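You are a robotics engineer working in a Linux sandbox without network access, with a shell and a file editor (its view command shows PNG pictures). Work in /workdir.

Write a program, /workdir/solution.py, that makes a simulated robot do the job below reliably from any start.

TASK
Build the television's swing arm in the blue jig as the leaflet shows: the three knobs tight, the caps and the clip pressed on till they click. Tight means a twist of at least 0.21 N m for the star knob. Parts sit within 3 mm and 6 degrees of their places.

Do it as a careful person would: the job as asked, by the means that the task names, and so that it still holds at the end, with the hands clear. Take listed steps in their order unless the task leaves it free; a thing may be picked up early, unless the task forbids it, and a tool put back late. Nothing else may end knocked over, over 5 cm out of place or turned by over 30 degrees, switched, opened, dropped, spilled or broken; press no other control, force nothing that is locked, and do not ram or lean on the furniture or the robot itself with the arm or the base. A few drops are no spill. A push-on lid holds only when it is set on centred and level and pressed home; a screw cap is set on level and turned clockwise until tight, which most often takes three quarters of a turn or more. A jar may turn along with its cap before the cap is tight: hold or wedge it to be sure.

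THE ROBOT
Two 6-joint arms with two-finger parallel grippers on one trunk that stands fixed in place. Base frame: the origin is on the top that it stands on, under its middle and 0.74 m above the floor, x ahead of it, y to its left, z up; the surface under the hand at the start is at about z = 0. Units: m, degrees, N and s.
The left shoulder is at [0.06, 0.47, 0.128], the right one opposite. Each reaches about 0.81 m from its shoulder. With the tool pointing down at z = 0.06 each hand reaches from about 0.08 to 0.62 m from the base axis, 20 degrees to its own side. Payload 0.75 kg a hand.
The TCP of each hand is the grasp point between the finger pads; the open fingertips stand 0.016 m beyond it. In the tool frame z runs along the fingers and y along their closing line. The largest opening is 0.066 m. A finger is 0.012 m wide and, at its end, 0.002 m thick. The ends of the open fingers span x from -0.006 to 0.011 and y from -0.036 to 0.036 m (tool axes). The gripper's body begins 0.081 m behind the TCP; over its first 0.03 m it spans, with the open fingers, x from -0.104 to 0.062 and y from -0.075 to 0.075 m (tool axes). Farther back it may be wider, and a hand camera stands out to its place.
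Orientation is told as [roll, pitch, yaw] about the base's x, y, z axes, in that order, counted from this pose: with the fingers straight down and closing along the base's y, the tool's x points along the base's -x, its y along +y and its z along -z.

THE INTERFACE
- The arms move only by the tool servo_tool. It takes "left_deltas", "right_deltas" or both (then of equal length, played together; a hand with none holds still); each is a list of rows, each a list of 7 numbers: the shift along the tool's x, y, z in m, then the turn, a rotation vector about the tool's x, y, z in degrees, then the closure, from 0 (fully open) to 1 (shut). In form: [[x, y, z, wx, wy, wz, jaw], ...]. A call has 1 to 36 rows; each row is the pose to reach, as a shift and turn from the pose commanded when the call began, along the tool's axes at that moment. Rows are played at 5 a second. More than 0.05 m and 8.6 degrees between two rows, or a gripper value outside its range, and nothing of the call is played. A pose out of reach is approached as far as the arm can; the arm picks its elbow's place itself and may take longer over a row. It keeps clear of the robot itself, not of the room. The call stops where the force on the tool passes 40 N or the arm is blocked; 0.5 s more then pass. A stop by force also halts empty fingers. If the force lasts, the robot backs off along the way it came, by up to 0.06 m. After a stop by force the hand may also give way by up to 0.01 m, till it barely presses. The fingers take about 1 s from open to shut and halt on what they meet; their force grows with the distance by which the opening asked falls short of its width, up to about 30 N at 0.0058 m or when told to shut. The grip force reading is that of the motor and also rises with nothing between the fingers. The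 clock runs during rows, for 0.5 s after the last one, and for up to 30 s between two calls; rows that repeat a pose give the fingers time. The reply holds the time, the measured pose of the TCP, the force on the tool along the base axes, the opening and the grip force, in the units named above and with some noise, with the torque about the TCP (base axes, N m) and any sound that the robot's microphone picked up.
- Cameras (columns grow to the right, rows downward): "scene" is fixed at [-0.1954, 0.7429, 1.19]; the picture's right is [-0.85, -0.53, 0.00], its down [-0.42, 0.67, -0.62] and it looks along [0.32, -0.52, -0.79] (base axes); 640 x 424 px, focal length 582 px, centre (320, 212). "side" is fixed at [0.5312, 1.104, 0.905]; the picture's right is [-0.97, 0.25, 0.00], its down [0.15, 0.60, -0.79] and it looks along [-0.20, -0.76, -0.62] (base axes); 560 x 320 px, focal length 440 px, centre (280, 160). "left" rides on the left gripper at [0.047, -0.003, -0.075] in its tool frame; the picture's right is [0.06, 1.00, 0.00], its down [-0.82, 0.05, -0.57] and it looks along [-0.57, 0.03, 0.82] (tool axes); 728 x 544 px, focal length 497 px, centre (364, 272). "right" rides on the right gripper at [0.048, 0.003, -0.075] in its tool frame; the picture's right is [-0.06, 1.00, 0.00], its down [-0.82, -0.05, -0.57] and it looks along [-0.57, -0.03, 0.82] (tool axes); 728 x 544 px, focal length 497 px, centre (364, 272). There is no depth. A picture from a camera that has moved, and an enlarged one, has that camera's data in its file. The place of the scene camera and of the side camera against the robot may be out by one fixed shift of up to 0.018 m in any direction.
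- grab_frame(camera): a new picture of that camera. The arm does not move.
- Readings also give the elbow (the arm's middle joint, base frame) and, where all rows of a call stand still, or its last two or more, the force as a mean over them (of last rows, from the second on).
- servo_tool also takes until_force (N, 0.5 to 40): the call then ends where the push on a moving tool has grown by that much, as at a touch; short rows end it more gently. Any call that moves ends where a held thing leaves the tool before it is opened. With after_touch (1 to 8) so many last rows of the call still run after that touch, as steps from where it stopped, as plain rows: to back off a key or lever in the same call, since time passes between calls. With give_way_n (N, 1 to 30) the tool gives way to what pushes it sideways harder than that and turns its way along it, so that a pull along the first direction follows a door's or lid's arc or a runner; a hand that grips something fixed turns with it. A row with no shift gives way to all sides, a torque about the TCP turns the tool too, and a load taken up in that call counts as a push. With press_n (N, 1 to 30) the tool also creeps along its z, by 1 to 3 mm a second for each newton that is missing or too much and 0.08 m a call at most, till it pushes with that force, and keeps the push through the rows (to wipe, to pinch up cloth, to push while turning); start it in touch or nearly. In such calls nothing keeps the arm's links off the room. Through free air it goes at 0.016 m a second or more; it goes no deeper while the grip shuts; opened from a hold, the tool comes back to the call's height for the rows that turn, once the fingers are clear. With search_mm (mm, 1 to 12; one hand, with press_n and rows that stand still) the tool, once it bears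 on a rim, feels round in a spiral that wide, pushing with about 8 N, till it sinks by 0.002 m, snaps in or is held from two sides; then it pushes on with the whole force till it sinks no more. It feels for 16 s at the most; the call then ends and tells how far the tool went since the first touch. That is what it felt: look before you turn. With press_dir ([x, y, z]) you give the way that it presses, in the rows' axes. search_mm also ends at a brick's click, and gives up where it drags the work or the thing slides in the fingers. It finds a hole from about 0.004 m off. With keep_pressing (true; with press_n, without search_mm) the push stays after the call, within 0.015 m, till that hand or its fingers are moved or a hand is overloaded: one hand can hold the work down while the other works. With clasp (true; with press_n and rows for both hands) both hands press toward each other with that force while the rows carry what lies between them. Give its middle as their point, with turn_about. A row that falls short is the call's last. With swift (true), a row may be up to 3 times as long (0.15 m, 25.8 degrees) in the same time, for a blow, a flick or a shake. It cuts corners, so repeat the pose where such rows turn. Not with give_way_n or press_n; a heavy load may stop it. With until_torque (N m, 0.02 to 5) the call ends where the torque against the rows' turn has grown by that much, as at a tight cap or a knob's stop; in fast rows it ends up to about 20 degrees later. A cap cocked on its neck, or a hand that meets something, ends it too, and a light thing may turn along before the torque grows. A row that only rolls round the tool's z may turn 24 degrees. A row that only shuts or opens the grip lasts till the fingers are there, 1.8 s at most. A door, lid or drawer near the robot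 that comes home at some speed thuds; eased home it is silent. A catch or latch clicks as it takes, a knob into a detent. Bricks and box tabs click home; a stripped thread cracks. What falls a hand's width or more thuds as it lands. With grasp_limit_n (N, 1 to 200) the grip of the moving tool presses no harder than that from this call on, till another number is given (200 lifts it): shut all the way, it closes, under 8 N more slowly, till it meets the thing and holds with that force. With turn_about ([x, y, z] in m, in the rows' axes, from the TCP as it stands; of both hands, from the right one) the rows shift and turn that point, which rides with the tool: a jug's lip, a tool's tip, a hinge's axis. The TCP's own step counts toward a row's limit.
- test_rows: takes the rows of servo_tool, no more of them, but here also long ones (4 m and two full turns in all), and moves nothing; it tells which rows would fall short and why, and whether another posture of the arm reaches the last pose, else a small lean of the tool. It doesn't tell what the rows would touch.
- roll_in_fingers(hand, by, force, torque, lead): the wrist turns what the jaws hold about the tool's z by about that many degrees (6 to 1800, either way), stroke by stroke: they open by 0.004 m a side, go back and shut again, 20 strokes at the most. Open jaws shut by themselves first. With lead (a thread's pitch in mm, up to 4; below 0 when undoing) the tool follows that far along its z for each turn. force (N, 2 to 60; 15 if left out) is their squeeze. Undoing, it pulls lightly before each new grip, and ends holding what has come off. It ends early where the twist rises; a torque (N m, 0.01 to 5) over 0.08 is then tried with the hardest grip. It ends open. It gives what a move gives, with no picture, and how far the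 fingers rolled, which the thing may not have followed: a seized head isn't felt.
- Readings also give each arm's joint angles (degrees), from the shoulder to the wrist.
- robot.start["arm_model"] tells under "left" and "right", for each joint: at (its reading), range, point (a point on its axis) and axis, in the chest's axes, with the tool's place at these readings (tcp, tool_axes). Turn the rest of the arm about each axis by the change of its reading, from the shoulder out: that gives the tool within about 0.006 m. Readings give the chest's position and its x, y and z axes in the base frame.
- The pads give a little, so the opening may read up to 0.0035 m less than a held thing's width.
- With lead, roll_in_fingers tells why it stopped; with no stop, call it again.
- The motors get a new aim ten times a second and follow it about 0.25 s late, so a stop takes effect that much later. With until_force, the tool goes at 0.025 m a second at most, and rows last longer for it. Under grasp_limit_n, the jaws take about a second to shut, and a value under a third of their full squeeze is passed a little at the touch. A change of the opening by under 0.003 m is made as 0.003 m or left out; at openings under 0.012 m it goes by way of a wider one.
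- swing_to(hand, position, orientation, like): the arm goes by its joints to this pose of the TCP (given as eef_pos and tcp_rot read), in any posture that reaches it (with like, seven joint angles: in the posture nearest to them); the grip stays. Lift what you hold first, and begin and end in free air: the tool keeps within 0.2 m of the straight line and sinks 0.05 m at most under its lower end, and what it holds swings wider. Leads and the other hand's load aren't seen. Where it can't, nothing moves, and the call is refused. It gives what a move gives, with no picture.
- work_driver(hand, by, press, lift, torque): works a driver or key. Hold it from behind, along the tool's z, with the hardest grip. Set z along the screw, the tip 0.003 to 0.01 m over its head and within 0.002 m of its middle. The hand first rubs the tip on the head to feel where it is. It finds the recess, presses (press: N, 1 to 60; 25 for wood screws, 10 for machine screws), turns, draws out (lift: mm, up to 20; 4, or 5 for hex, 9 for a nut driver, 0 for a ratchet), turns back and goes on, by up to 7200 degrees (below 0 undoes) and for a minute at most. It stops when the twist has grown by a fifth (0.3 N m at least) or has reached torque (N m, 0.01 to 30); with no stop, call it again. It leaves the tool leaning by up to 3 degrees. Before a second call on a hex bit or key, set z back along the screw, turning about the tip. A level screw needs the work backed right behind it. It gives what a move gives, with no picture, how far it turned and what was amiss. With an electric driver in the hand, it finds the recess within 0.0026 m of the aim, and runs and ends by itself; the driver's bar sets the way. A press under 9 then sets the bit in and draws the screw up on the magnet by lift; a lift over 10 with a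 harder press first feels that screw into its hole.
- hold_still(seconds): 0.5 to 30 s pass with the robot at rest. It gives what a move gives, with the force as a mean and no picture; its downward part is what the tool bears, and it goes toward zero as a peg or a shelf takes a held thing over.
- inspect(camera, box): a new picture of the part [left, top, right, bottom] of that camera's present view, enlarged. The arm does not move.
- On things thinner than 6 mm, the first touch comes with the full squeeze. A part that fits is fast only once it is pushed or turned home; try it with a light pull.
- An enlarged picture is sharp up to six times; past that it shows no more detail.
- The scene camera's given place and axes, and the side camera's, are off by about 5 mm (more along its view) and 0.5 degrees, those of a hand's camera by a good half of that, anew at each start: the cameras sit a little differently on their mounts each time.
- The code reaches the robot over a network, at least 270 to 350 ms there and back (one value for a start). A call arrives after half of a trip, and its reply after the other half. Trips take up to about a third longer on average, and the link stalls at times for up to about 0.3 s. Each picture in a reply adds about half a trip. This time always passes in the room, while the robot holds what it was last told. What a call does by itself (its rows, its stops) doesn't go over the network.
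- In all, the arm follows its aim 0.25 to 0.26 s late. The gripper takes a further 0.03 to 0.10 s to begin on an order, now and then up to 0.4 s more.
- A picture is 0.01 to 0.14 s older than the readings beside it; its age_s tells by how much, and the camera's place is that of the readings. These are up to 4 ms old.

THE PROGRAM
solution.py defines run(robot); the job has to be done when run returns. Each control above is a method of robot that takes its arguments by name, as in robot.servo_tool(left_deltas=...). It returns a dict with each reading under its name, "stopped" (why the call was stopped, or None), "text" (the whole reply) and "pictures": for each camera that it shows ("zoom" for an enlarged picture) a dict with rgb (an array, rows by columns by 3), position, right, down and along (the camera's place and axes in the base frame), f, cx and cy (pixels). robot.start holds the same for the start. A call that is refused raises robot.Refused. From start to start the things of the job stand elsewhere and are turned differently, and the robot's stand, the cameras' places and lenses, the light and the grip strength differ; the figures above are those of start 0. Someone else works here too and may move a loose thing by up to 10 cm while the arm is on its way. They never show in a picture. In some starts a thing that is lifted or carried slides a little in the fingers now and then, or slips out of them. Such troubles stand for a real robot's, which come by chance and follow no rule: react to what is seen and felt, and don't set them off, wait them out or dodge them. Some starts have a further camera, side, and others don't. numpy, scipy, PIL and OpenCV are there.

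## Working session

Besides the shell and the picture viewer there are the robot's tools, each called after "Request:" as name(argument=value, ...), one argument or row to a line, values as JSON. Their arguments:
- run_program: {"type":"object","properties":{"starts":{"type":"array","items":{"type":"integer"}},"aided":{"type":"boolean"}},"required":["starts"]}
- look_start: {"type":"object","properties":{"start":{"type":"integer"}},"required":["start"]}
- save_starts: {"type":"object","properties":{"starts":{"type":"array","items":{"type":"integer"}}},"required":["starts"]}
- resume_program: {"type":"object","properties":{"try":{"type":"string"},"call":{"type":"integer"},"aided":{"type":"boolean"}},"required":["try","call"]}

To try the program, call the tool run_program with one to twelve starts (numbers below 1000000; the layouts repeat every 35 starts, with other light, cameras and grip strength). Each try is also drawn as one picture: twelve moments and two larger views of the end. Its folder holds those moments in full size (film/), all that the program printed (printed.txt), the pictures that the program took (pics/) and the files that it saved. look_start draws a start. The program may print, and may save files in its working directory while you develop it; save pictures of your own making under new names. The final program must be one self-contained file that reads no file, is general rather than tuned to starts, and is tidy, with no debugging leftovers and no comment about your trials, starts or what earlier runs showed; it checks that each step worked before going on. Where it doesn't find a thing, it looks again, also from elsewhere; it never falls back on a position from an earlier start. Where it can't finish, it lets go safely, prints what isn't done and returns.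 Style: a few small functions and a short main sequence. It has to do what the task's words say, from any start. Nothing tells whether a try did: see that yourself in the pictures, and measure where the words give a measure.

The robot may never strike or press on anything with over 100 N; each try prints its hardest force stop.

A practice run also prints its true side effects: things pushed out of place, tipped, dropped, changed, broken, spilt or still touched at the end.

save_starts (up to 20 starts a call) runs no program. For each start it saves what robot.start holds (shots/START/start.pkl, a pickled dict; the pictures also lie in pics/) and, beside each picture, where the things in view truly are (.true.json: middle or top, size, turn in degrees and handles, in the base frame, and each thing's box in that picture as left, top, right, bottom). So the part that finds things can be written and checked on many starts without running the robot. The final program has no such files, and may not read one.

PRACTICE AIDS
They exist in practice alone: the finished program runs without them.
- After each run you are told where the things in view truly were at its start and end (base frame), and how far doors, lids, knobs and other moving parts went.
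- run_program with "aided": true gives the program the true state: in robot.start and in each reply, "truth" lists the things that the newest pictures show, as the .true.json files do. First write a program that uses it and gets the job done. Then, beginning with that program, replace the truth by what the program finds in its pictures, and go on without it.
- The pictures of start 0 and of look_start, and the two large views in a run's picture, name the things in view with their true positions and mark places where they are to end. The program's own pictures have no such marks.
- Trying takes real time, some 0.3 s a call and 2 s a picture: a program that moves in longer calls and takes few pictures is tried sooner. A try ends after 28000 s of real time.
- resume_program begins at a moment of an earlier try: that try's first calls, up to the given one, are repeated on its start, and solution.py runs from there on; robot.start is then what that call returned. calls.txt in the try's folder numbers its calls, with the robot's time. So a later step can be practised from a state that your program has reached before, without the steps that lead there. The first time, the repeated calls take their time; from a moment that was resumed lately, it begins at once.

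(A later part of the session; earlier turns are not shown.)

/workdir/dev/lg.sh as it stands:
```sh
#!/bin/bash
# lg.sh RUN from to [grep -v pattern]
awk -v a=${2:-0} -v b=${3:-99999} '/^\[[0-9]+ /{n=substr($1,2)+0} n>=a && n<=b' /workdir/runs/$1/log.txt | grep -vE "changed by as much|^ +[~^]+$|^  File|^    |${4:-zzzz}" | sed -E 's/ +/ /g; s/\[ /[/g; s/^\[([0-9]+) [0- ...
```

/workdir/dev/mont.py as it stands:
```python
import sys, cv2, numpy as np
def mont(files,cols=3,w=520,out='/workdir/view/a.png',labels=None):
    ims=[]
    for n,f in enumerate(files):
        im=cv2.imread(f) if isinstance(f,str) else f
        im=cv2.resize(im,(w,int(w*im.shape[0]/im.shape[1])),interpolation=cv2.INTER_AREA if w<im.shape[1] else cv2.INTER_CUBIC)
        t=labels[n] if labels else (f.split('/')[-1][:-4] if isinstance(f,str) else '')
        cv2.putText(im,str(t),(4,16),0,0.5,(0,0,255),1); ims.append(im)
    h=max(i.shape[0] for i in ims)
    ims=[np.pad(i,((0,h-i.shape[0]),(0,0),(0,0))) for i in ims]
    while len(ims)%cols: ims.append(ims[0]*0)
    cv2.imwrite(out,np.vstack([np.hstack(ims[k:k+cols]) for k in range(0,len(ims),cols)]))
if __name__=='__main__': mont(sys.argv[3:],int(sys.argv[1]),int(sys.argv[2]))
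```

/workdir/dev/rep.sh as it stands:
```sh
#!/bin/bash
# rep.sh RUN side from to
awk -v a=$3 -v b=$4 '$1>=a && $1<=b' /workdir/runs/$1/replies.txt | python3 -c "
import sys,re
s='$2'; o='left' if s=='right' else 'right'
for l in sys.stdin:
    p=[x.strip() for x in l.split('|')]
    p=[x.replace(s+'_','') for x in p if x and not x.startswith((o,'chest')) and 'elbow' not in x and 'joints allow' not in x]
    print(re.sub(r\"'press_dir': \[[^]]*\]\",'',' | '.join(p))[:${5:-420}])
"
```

```bash
cd /workdir && dev/lg.sh 023_start7 0 9999 "stage|again|dipped" | tail -110
```

```text
549 wiggled [-1.4 -0.2 0.5 -0.4 0.6 0.1]
550 pressed [276.706 -51.672 133.493] [4.2 -5.4 3. ] [-0.47, 0.41, 6.13]
550 down [4.4 1.5 5.1 0.4 1.8 0.4]
551 a_held 0.6284 [-0. 0. -0. 0.2 -0.6 0. ]
551 TRUE television plate [0.266, -0.06, 0.136] -142.0 tilt 2 [0.086, 0.185] 
551 DOWN plate [4.4 1.7 5.1 0.6 1.2 0.5]
553 a_held 0.6721 [-0.4 -0.1 0.4 0.4 5.6 -0.1]
553 TRUE television plate [0.244, -0.035, 0.161] -139.0 tilt 6 [0.111, 0.211] 
553 b_work 0.5275 [-1.4 -0.1 1.3 0.5 -0.4 -1.9]
560 wiggled [1. 1.8 -8.4 1.1 0.3 0. ]
561 pressed [273.869 -52.374 131.475] [6.7 -8.7 9.2] [-0.33, 0.17, 5.66]
562 eased [273.87 -52.171 131.567] [-8.8 11.6 -6.1]
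562 down [0.6 1.4 2.3 -0.3 0.2 -2.6]
563 a_held 0.6683 [-0.1 0. 0.1 0.6 1.7 -0.5]
563 TRUE television plate [0.264, -0.06, 0.133] -144.0 tilt 1 [0.084, 0.181] 
563 DOWN plate [0.6 1.2 2.3 -1.4 1.5 -1.8]
566 a_sits 0.6114 [0.2 1.4 -1.6 1. -1.7 1.3]
566 TRUE television plate [0.263, -0.06, 0.13] -142.0 tilt 2 [0.081, 0.179] ERR [1.3 2.1 0.7]
566 SAVED 16 built
566 step cap right -0.71 final [0.165 -0.055 -0.001] 9.6644 [0.279 -0.074 0.126] 10.0 [58.722 28.267 65.891 2.371 98.193 18.796]
571 a_take 0.9092 [0.6 0.9 2.4 -0.1 0.3 -3.1]
575 width 0.0138 [1.2 -0.4 -0.8 -0. -0.3 -0.2]
580 a_held 0.8495 [0. 0. 0.4 0.2 0.2 0.1]
580 TRUE lock cap [0.302, -0.099, 0.159] -18.0 tilt 1 [0.151, 0.166] 
580 b_work 0.6213 [-1.2 2.3 -1.6 1.2 -2.1 -2.2]
587 wiggled [-0.5 -0.7 -4.7 -0.4 0.4 -0.3]
588 pressed [279.519 -69.79 148.067] [-5.1 -17.7 -1.5] [-0.41, -5.36, 7.27]
589 eased [279.819 -69.701 148.226] [1. -1.1 -0.5]
589 down [0.1 -0.3 6.8 -2.2 0.6 -0.7]
590 a_held 0.86 [0.4 0.1 -0.9 -0.1 -0. -0.1]
590 TRUE lock cap [0.278, -0.072, 0.137] -23.0 tilt 2 [0.13, 0.145] 
590 DOWN cap [0. -0.5 7.5 -2.2 0.6 -0.6]
591 pressed [280.151 -70.066 147.455] [6.3 8.8 17.7] [6.02, 8.72, 16.86]
592 eased [279.64 -70.47 149.202] [-9.2 -14.5 -5.5]
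592 snaps 0 [-0.1 -0.9 8.7 -1.3 0.1 -0.8]
593 SOUND heard: snap
593 pressed [281.204 -69.839 142.149] [6.3 6.9 26.6] [3.56, 4.33, 21.29]
594 eased [281.307 -69.842 142.134] [-5.6 -9.4 -5.2]
594 snaps 1 [1.8 0.2 1.5 0.4 -0.8 -1. ]
597 a_sits 0.8139 [1.6 0.3 5.4 2.3 -3.1 0.1]
597 TRUE lock cap [0.279, -0.072, 0.136] -33.0 tilt 0 [0.128, 0.144] ERR [1.9 -0.1 5.7]
597 SAVED 17 built
597 step cap left -0.72 final [0.405 0.024 -0.002] 10.3989 [0.254 -0.045 0.126] 10.0 [-66.86 38.729 47.735 -8.727 86.844 -108.922]
601 a_take 0.8443 [-0.8 -1.1 2.2 0.2 -0.5 -2.8]
605 width 0.0141 [-0.7 1.1 -1.4 -0.3 -0.1 -0.3]
609 a_held 0.8268 [0.3 0. -0.8 -0.2 -0.4 -0.2]
609 TRUE lock cap [0.234, -0.02, 0.166] -135.0 tilt 1 [0.158, 0.173] 
609 b_work 0.5624 [0.9 2.6 2.6 0.2 -1.1 -1.8]
614 wiggled [-0.5 0.9 2.6 0.1 0.1 -0.1]
615 pressed [253.912 -42.711 145.723] [10. -20.5 13.7] [1.33, -2.17, 6.8]
616 eased [254.09 -42.424 145.839] [-1.3 4.8 0.7]
616 down [-3.7 -2.7 2. -0.5 -0.3 1.2]
617 a_held 0.9204 [-0.5 -0.1 0. -0.1 -0.3 -0. ]
617 TRUE lock cap [0.252, -0.044, 0.136] -136.0 tilt 1 [0.129, 0.144] 
617 DOWN cap [-3.6 -2.5 1.9 -0.2 -0.5 1.2]
619 a_held 0.8627 [0.4 0.1 -0.1 0.1 -0.1 0.1]
619 TRUE lock cap [0.234, -0.02, 0.16] -135.0 tilt 1 [0.152, 0.168] 
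619 b_work 0.5254 [-0.6 1. 2.3 0.2 -1.5 -1.6]
624 wiggled [-0.8 0.2 -6. 0.8 0.6 0.3]
625 pressed [253.96 -43.019 145.936] [3.9 -4.4 6.4] [1.12, -0.78, 6.74]
626 eased [254.245 -42.73 146.134] [-2.5 5.9 -0.5]
626 down [-2. -1.1 2.7 1. 0.3 0.9]
627 a_held 0.9122 [-0.7 -0.1 0.2 -0. -0.8 -0. ]
627 TRUE lock cap [0.252, -0.044, 0.136] -135.0 tilt 1 [0.129, 0.144] 
627 DOWN cap [-1.8 -0.7 2.2 1.5 -0.3 0.9]
628 pressed [254.681 -43.631 145.507] [6.7 -14.7 19.3] [6.4, -13.72, 17.23]
629 eased [255.107 -42.299 150.476] [-8.7 21.7 -8.3]
629 snaps 0 [-0.5 -0.6 6.7 0.5 -0.8 1. ]
630 SOUND heard: snap
630 pressed [254.617 -43.961 142.72 ] [5.1 -10.5 28.5] [4.29, -8.17, 21.55]
631 eased [254.895 -43.874 143.039] [0.1 -0.5 2.3]
631 snaps 1 [-0.5 -2.8 -0.6 -1.8 -1.2 1.5]
634 a_sits 0.8386 [0.2 -0.8 2. -0.1 -1.6 -0. ]
634 TRUE lock cap [0.254, -0.045, 0.136] -134.0 tilt 0 [0.128, 0.143] ERR [0.7 -1. 1.8]
634 SAVED 18 built
634 step clip left -4.16 [0.429 0.108 0.008] 40.2029 [0.429 0.108 0.013] 50.0 [-29.488 27.64 106.11 -72.089 40.595 -66.219]
637 a_take 0.7586 [-0.7 -1.2 -0.9 -0. -0.1 0.2]
643 width 0.0294 [2.4 -2.1 8.5 0.3 -1.4 -0.6]
644 TROUBLE the clip has got lost
651 clip [(array([0.431, 0.108, 0.006]), 0.68)]
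651 step clip left -3.73 [0.431 0.108 0.006] 39.8759 [0.431 0.108 0.013] 50.0 [-29.41 27.875 105.666 -71.848 40.71 -66.48 ]
654 a_take 0.7488 [-1.3 -0.9 0.3 -0.4 -0.2 0.1]
659 STOPPED  the force on the tool passed its limit at 40 N (the readings are from after the stop)
660 width 0.0171 [3.4 -3.7 1.3 -0. -0.4 -0.7]
664 a_held 0.8538 [-5.3 0. 10.7 0. 16.5 -0.2]
664 TRUE cable clip [0.433, 0.109, 0.058] 90.0 tilt 1 [0.044, 0.073] 
667 laid [-0.2 -0.1 -0.9 -0.1 -0.3 -0.2]
669 step clip left -0.03 final [0.431 0.108 0.013] 0.0 [0.271 0.137 0.062] 0.0 [-59.641 11.227 103.771 0.85 61.212 42.641]
672 a_take 0.5451 [0.3 10.6 0.4 -0.3 0.2 -0.1]
676 width 0.0174 [0.9 1.2 0.7 0.1 -0.3 0.3]
679 a_held 0.599 [-0.2 -0. 1.8 -0.5 2.2 -0.7]
679 TRUE cable clip [0.24, 0.145, 0.1] 76.0 tilt 1 [0.085, 0.114] 
679 b_work 0.7825 [1.1 -0.3 -2.5 0.1 0.5 -0.6]
684 wiggled [-0.4 2.6 -6.1 1.1 0.5 0.1]
685 pressed [272.636 138.608 85.138] [-9.7 7.3 3.1] [-2.46, -0.73, 6.29]
686 eased [272.334 138.305 85.358] [0.6 -1.9 1.1]
686 down [-0.4 1.6 3.8 0.4 1.3 -0.2]
687 a_held 0.6155 [0.5 0.2 -1.2 0.6 -2.5 0.3]
687 TRUE cable clip [0.272, 0.139, 0.065] 75.0 tilt 3 [0.05, 0.08] 
687 DOWN clip [-0.1 2.4 4.9 -1.8 2.5 -0.3]
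688 pressed [272.549 137.202 84.587] [1. -1.7 16. ] [0.07, -1.4, 16.12]
689 eased [272.645 137.299 84.988] [-0.6 0.6 3.9]
689 snaps 0 [0.4 0.9 4.6 -2.6 2.1 -0.2]
690 SOUND heard: snap
690 pressed [271.864 137.097 83.254] [-1.2 1.6 26.5] [-2.78, 2.86, 22.84]
691 eased [271.546 137.585 83.807] [-5.2 5.9 -3.9]
691 snaps 1 [-0.7 1. 3.4 -3.1 2. -0.3]
694 a_sits 0.6733 [-0.2 1.8 4.7 -1.3 0.4 0.2]
694 TRUE cable clip [0.272, 0.138, 0.063] 75.0 tilt 0 [0.049, 0.077] ERR [0. 0.8 3.3]
694 SAVED 19 built
```

View /workdir/runs/023_start7/film.png

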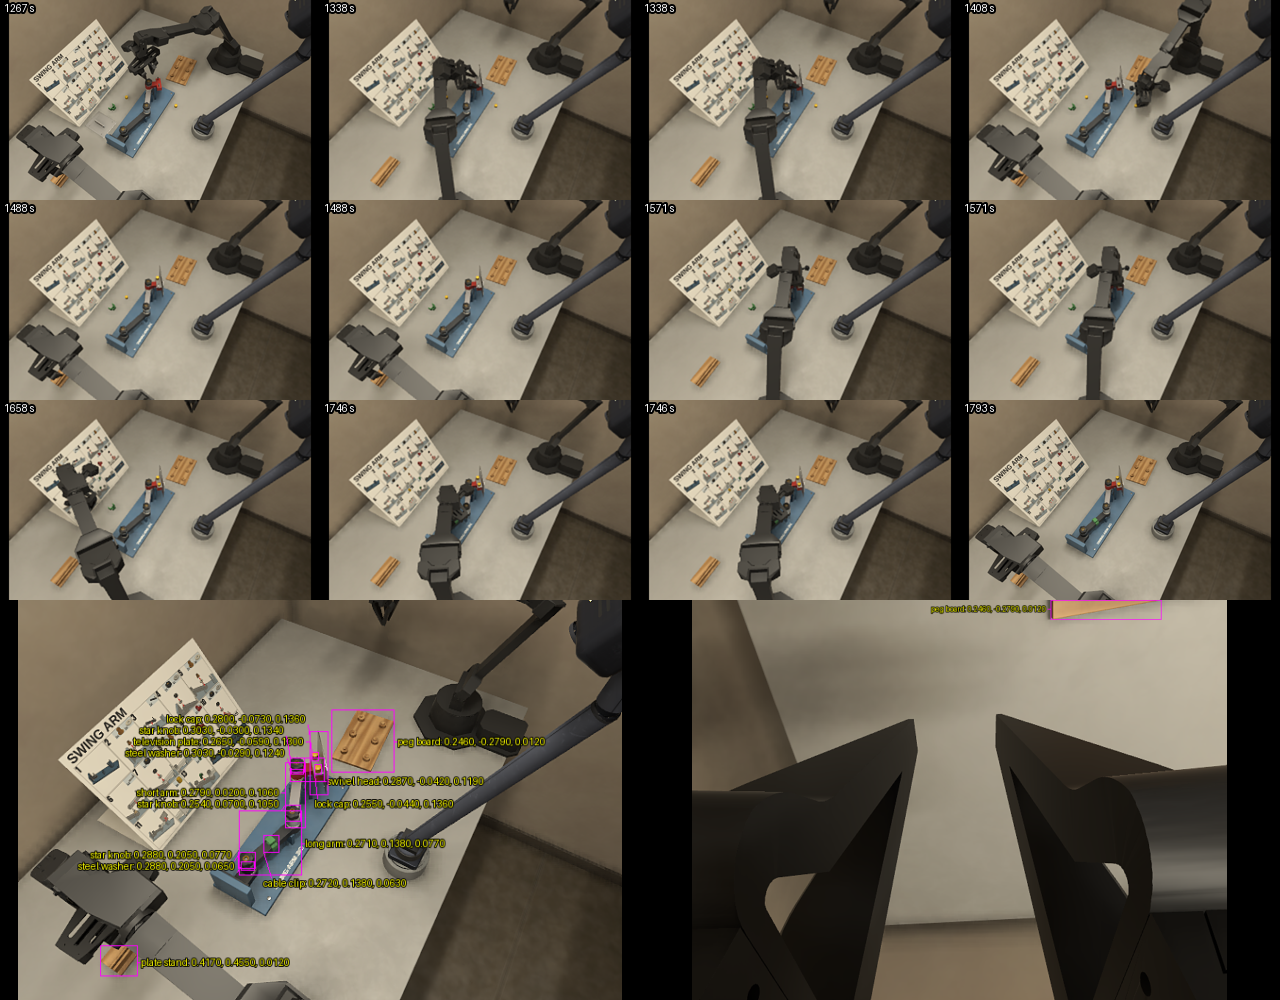

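```bash
cd /workdir && dev/lg.sh 023_start7 634 664; dev/rep.sh 023_start7 left 636 643 330; dev/rep.sh 023_start7 left 655 660 330; python3 dev/mont.py 3 500 runs/023_start7/dbg/637a*.jpg runs/023_start7/dbg/654a*.jpg runs/023_start7/dbg/664a*.jpg runs/023_start7/dbg/672a*.jpg runs/023_start7/dbg/679a*.jpg runs/023_start7/dbg/694a*.jpg; ls runs/023_start7/pics | tail -20
```

```text
634 a_sits 0.8386 [0.2 -0.8 2. -0.1 -1.6 -0. ]
634 TRUE lock cap [0.254, -0.045, 0.136] -134.0 tilt 0 [0.128, 0.143] ERR [0.7 -1. 1.8]
634 SAVED 18 built
634 step clip left -4.16 [0.429 0.108 0.008] 40.2029 [0.429 0.108 0.013] 50.0 [-29.488 27.64 106.11 -72.089 40.595 -66.219]
637 a_take 0.7586 [-0.7 -1.2 -0.9 -0. -0.1 0.2]
638 stage 20 [-0.5 -0.4 20.3 0.2 0.1 -0.9]
639 stage 5 [0.7 -1. 9.1 -0.5 -0.4 0.2]
642 dipped [2.1 -3.1 7.5 -0.1 -1.3 -0.7]
643 width 0.0294 [2.4 -2.1 8.5 0.3 -1.4 -0.6]
644 TROUBLE the clip has got lost
651 clip [(array([0.431, 0.108, 0.006]), 0.68)]
651 step clip left -3.73 [0.431 0.108 0.006] 39.8759 [0.431 0.108 0.013] 50.0 [-29.41 27.875 105.666 -71.848 40.71 -66.48 ]
654 a_take 0.7488 [-1.3 -0.9 0.3 -0.4 -0.2 0.1]
655 stage 20 [-4. 0.5 16.4 0.3 0.4 -0.3]
656 stage 5 [1.4 -1.4 9. -0.4 -0.3 -0.4]
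659 STOPPED  the force on the tool passed its limit at 40 N (the readings are from after the stop)
659 dipped [3.1 -3.4 -0.3 -0.1 -0.3 -0.4]
660 width 0.0171 [3.4 -3.7 1.3 -0. -0.4 -0.7]
664 a_held 0.8538 [-5.3 0. 10.7 0. 16.5 -0.2]
664 TRUE cable clip [0.433, 0.109, 0.058] 90.0 tilt 1 [0.044, 0.073] 
636 servo_tool {'deltas': 9} clock: 1629.8 | eef_pos: [0.3742, 0.0943, 0.0514] | tcp_rot: [-6.2, -40.2, 0.0] | ft_force: [-0.3, -2.5, 5.7] | moment: [0.22, 0.02, 0.27] | width: 0.0654 | grasp_force: 0.0 | joint angles: [62.3, 21.0, 0.0, 106.8, -55.2, 39.0, 100.4]
637 grab_frame {'camera': 'left'} taken
638 servo_tool {'deltas': 7} clock: 1633.0 | eef_pos: [0.4004, 0.0915, 0.0416] | tcp_rot: [-5.8, -40.5, -1.1] | ft_force: [-7.9, 10.1, 2.4] | moment: [0.25, -0.09, 0.21] | width: 0.0336 | grasp_force: 0.1 | joint angles: [59.2, 24.2, 0.0, 103.7, -55.9, 36.7, 97.8]
639 servo_tool {'deltas': 5} clock: 1634.9 | eef_pos: [0.4011, 0.0909, 0.0299] | tcp_rot: [-6.7, -40.7, 0.6] | ft_force: [-4.1, 5.0, 8.3] | moment: [-0.08, 0.04, -0.06] | width: 0.0339 | grasp_force: 0.5 | joint angles: [59.4, 25.9, 0.0, 103.8, -58.5, 36.1, 102.1]
640 servo_tool {'deltas': 3} clock: 1636.4 | eef_pos: [0.4014, 0.0904, 0.0292] | tcp_rot: [-6.3, -41.0, -0.1] | ft_force: [-5.0, 5.4, 13.4] | moment: [0.25, -0.21, 0.01] | width: 0.0339 | grasp_force: 0.4 | joint angles: [59.4, 26.0, 0.0, 103.8, -59.0, 36.1, 102.2]
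641 servo_tool {'deltas': 3} clock: 1637.8 | eef_pos: [0.4016, 0.09, 0.0288] | tcp_rot: [-6.1, -41.2, -0.4] | ft_force: [-8.7, 10.4, 20.8] | moment: [0.19, -0.08, 0.1] | width: 0.0342 | grasp_force: 1.4 | joint angles: [59.5, 26.2, 0.0, 103.8, -59.4, 36.0, 102.3]
642 servo_tool {'deltas': 3} clock: 1639.3 | eef_pos: [0.4018, 0.0898, 0.0281] | tcp_rot: [-5.5, -41.3, -1.1] | ft_force: [-9.5, 13.6, 25.3] | moment: [0.24, -0.11, 0.01] | width: 0.0339 | grasp_force: 0.5 | joint angles: [59.5, 26.3, 0.0, 103.7, -59.6, 36.3, 102.0]
643 servo_tool {'deltas': 1} clock: 1640.6 | eef_pos: [0.4021, 0.0908, 0.0277] | tcp_rot: [-5.0, -41.4, -1.3] | ft_force: [-10.1, 12.7, 25.2] | mean force: [-9.8, 14.08, 24.81] | moment: [0.5, -0.3, 0.24] | width: 0.0294 | grasp_force: 24.9 | joint angles: [59.5, 26.4, 0.0, 103.7, -59.6, 36.5, 101.9]
655 servo_tool {'deltas': 8} clock: 1685.4 | eef_pos: [0.3975, 0.0937, 0.0379] | tcp_rot: [-5.3, -40.2, -6.0] | ft_force: [-8.1, 10.6, 3.6] | moment: [0.19, -0.02, 0.29] | width: 0.0336 | grasp_force: 0.0 | joint angles: [58.4, 23.1, 0.0, 106.3, -57.2, 32.5, 95.3]
656 servo_tool {'deltas': 5} clock: 1687.3 | eef_pos: [0.4023, 0.0918, 0.0301] | tcp_rot: [-6.1, -40.8, -5.6] | ft_force: [-6.6, 7.4, 6.5] | moment: [0.25, -0.06, 0.32] | width: 0.0339 | grasp_force: 0.3 | joint angles: [58.0, 24.5, 0.0, 106.2, -60.1, 31.2, 98.3]
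657 servo_tool {'deltas': 3} clock: 1688.8 | eef_pos: [0.4037, 0.0905, 0.0295] | tcp_rot: [-6.0, -40.9, -5.7] | ft_force: [-8.2, 12.5, 11.5] | moment: [0.08, -0.15, -0.14] | width: 0.0342 | grasp_force: 0.7 | joint angles: [57.9, 24.9, 0.0, 105.8, -60.3, 31.2, 98.3]
658 servo_tool {'deltas': 3} clock: 1690.3 | eef_pos: [0.4046, 0.09, 0.0286] | tcp_rot: [-5.7, -41.2, -6.1] | ft_force: [-8.1, 9.6, 18.5] | moment: [0.43, -0.19, 0.29] | width: 0.0339 | grasp_force: 0.9 | joint angles: [57.9, 25.1, 0.0, 105.7, -60.9, 31.2, 98.5]
659 servo_tool {'deltas': 3} clock: 1692.1 | eef_pos: [0.4034, 0.0907, 0.0206] | tcp_rot: [-5.0, -40.4, -6.3] | ft_force: [0.5, -4.1, 1.0] | moment: [0.22, -0.03, 0.27] | width: 0.0336 | grasp_force: 0.0 | joint angles: [58.0, 26.2, 0.0, 105.4, -60.2, 31.4, 98.2] | stops so far: 1, the hardest at 40 N | stopped in row 3 (left ha
660 servo_tool {'deltas': 1} clock: 1693.3 | eef_pos: [0.4037, 0.0904, 0.0209] | tcp_rot: [-4.9, -40.5, -6.6] | ft_force: [0.2, 0.0, 1.5] | mean force: [1.12, -2.85, 1.07] | moment: [-0.08, -0.11, -0.09] | width: 0.0171 | grasp_force: 25.0 | joint angles: [58.0, 26.2, 0.0, 105.4, -60.4, 31.3, 98.2] | stops so far: 1, the hardest
699_left.json
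699_left.png
709_left.json
709_left.png
711_left.json
711_left.png
714_left.json
714_left.png
717_left.json
717_left.png
727_left.json
727_left.png
735_left.json
735_left.png
742_left.json
742_left.png
751_left.json
751_left.png
758_left.json
758_left.png
```

View /workdir/view/a.png

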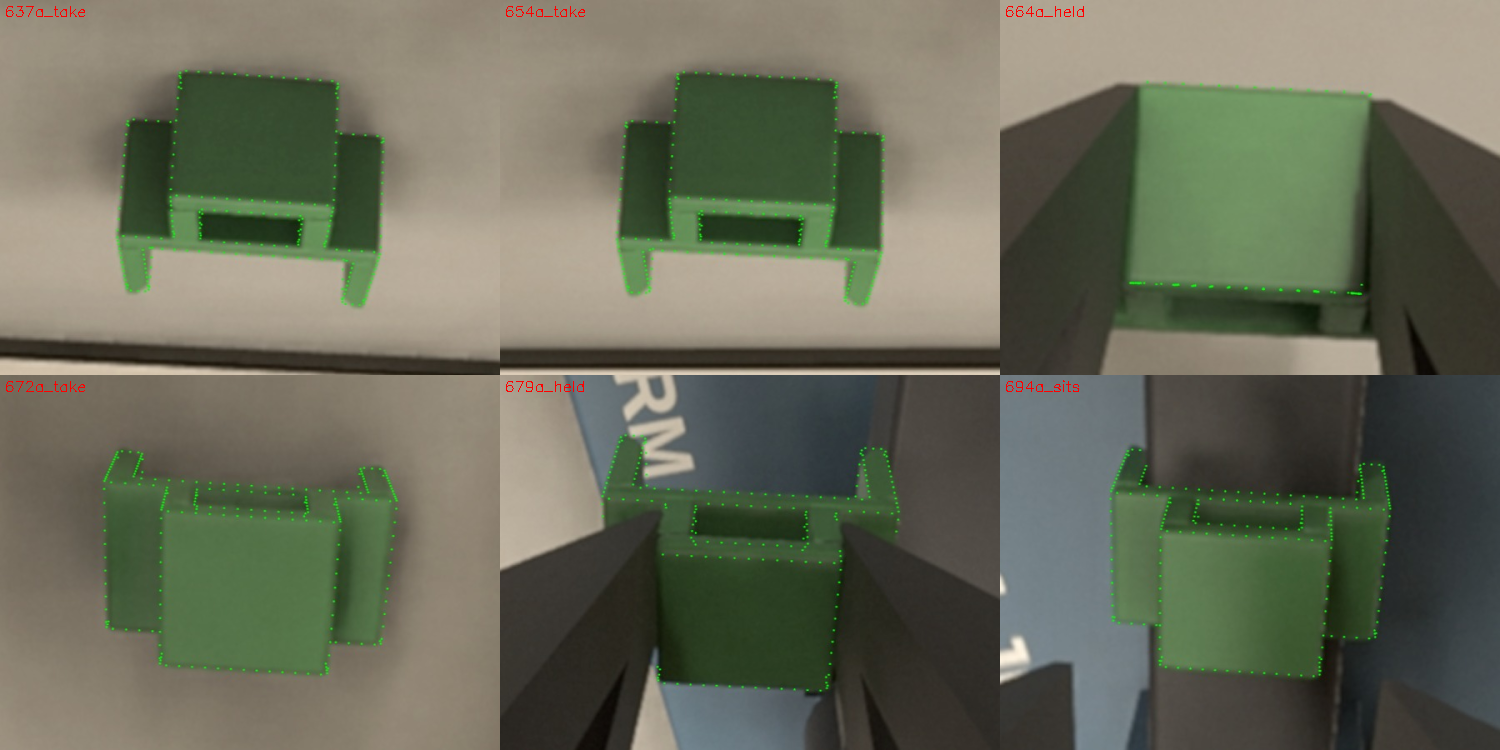

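```bash
cd /workdir && python3 dev/mont.py 3 500 runs/023_start7/dbg/553b*.jpg runs/023_start7/dbg/580b*.jpg runs/023_start7/dbg/609b*.jpg runs/023_start7/dbg/571a*.jpg runs/023_start7/dbg/597a*.jpg runs/023_start7/dbg/679b*.jpg
```

```text
(no output)
```

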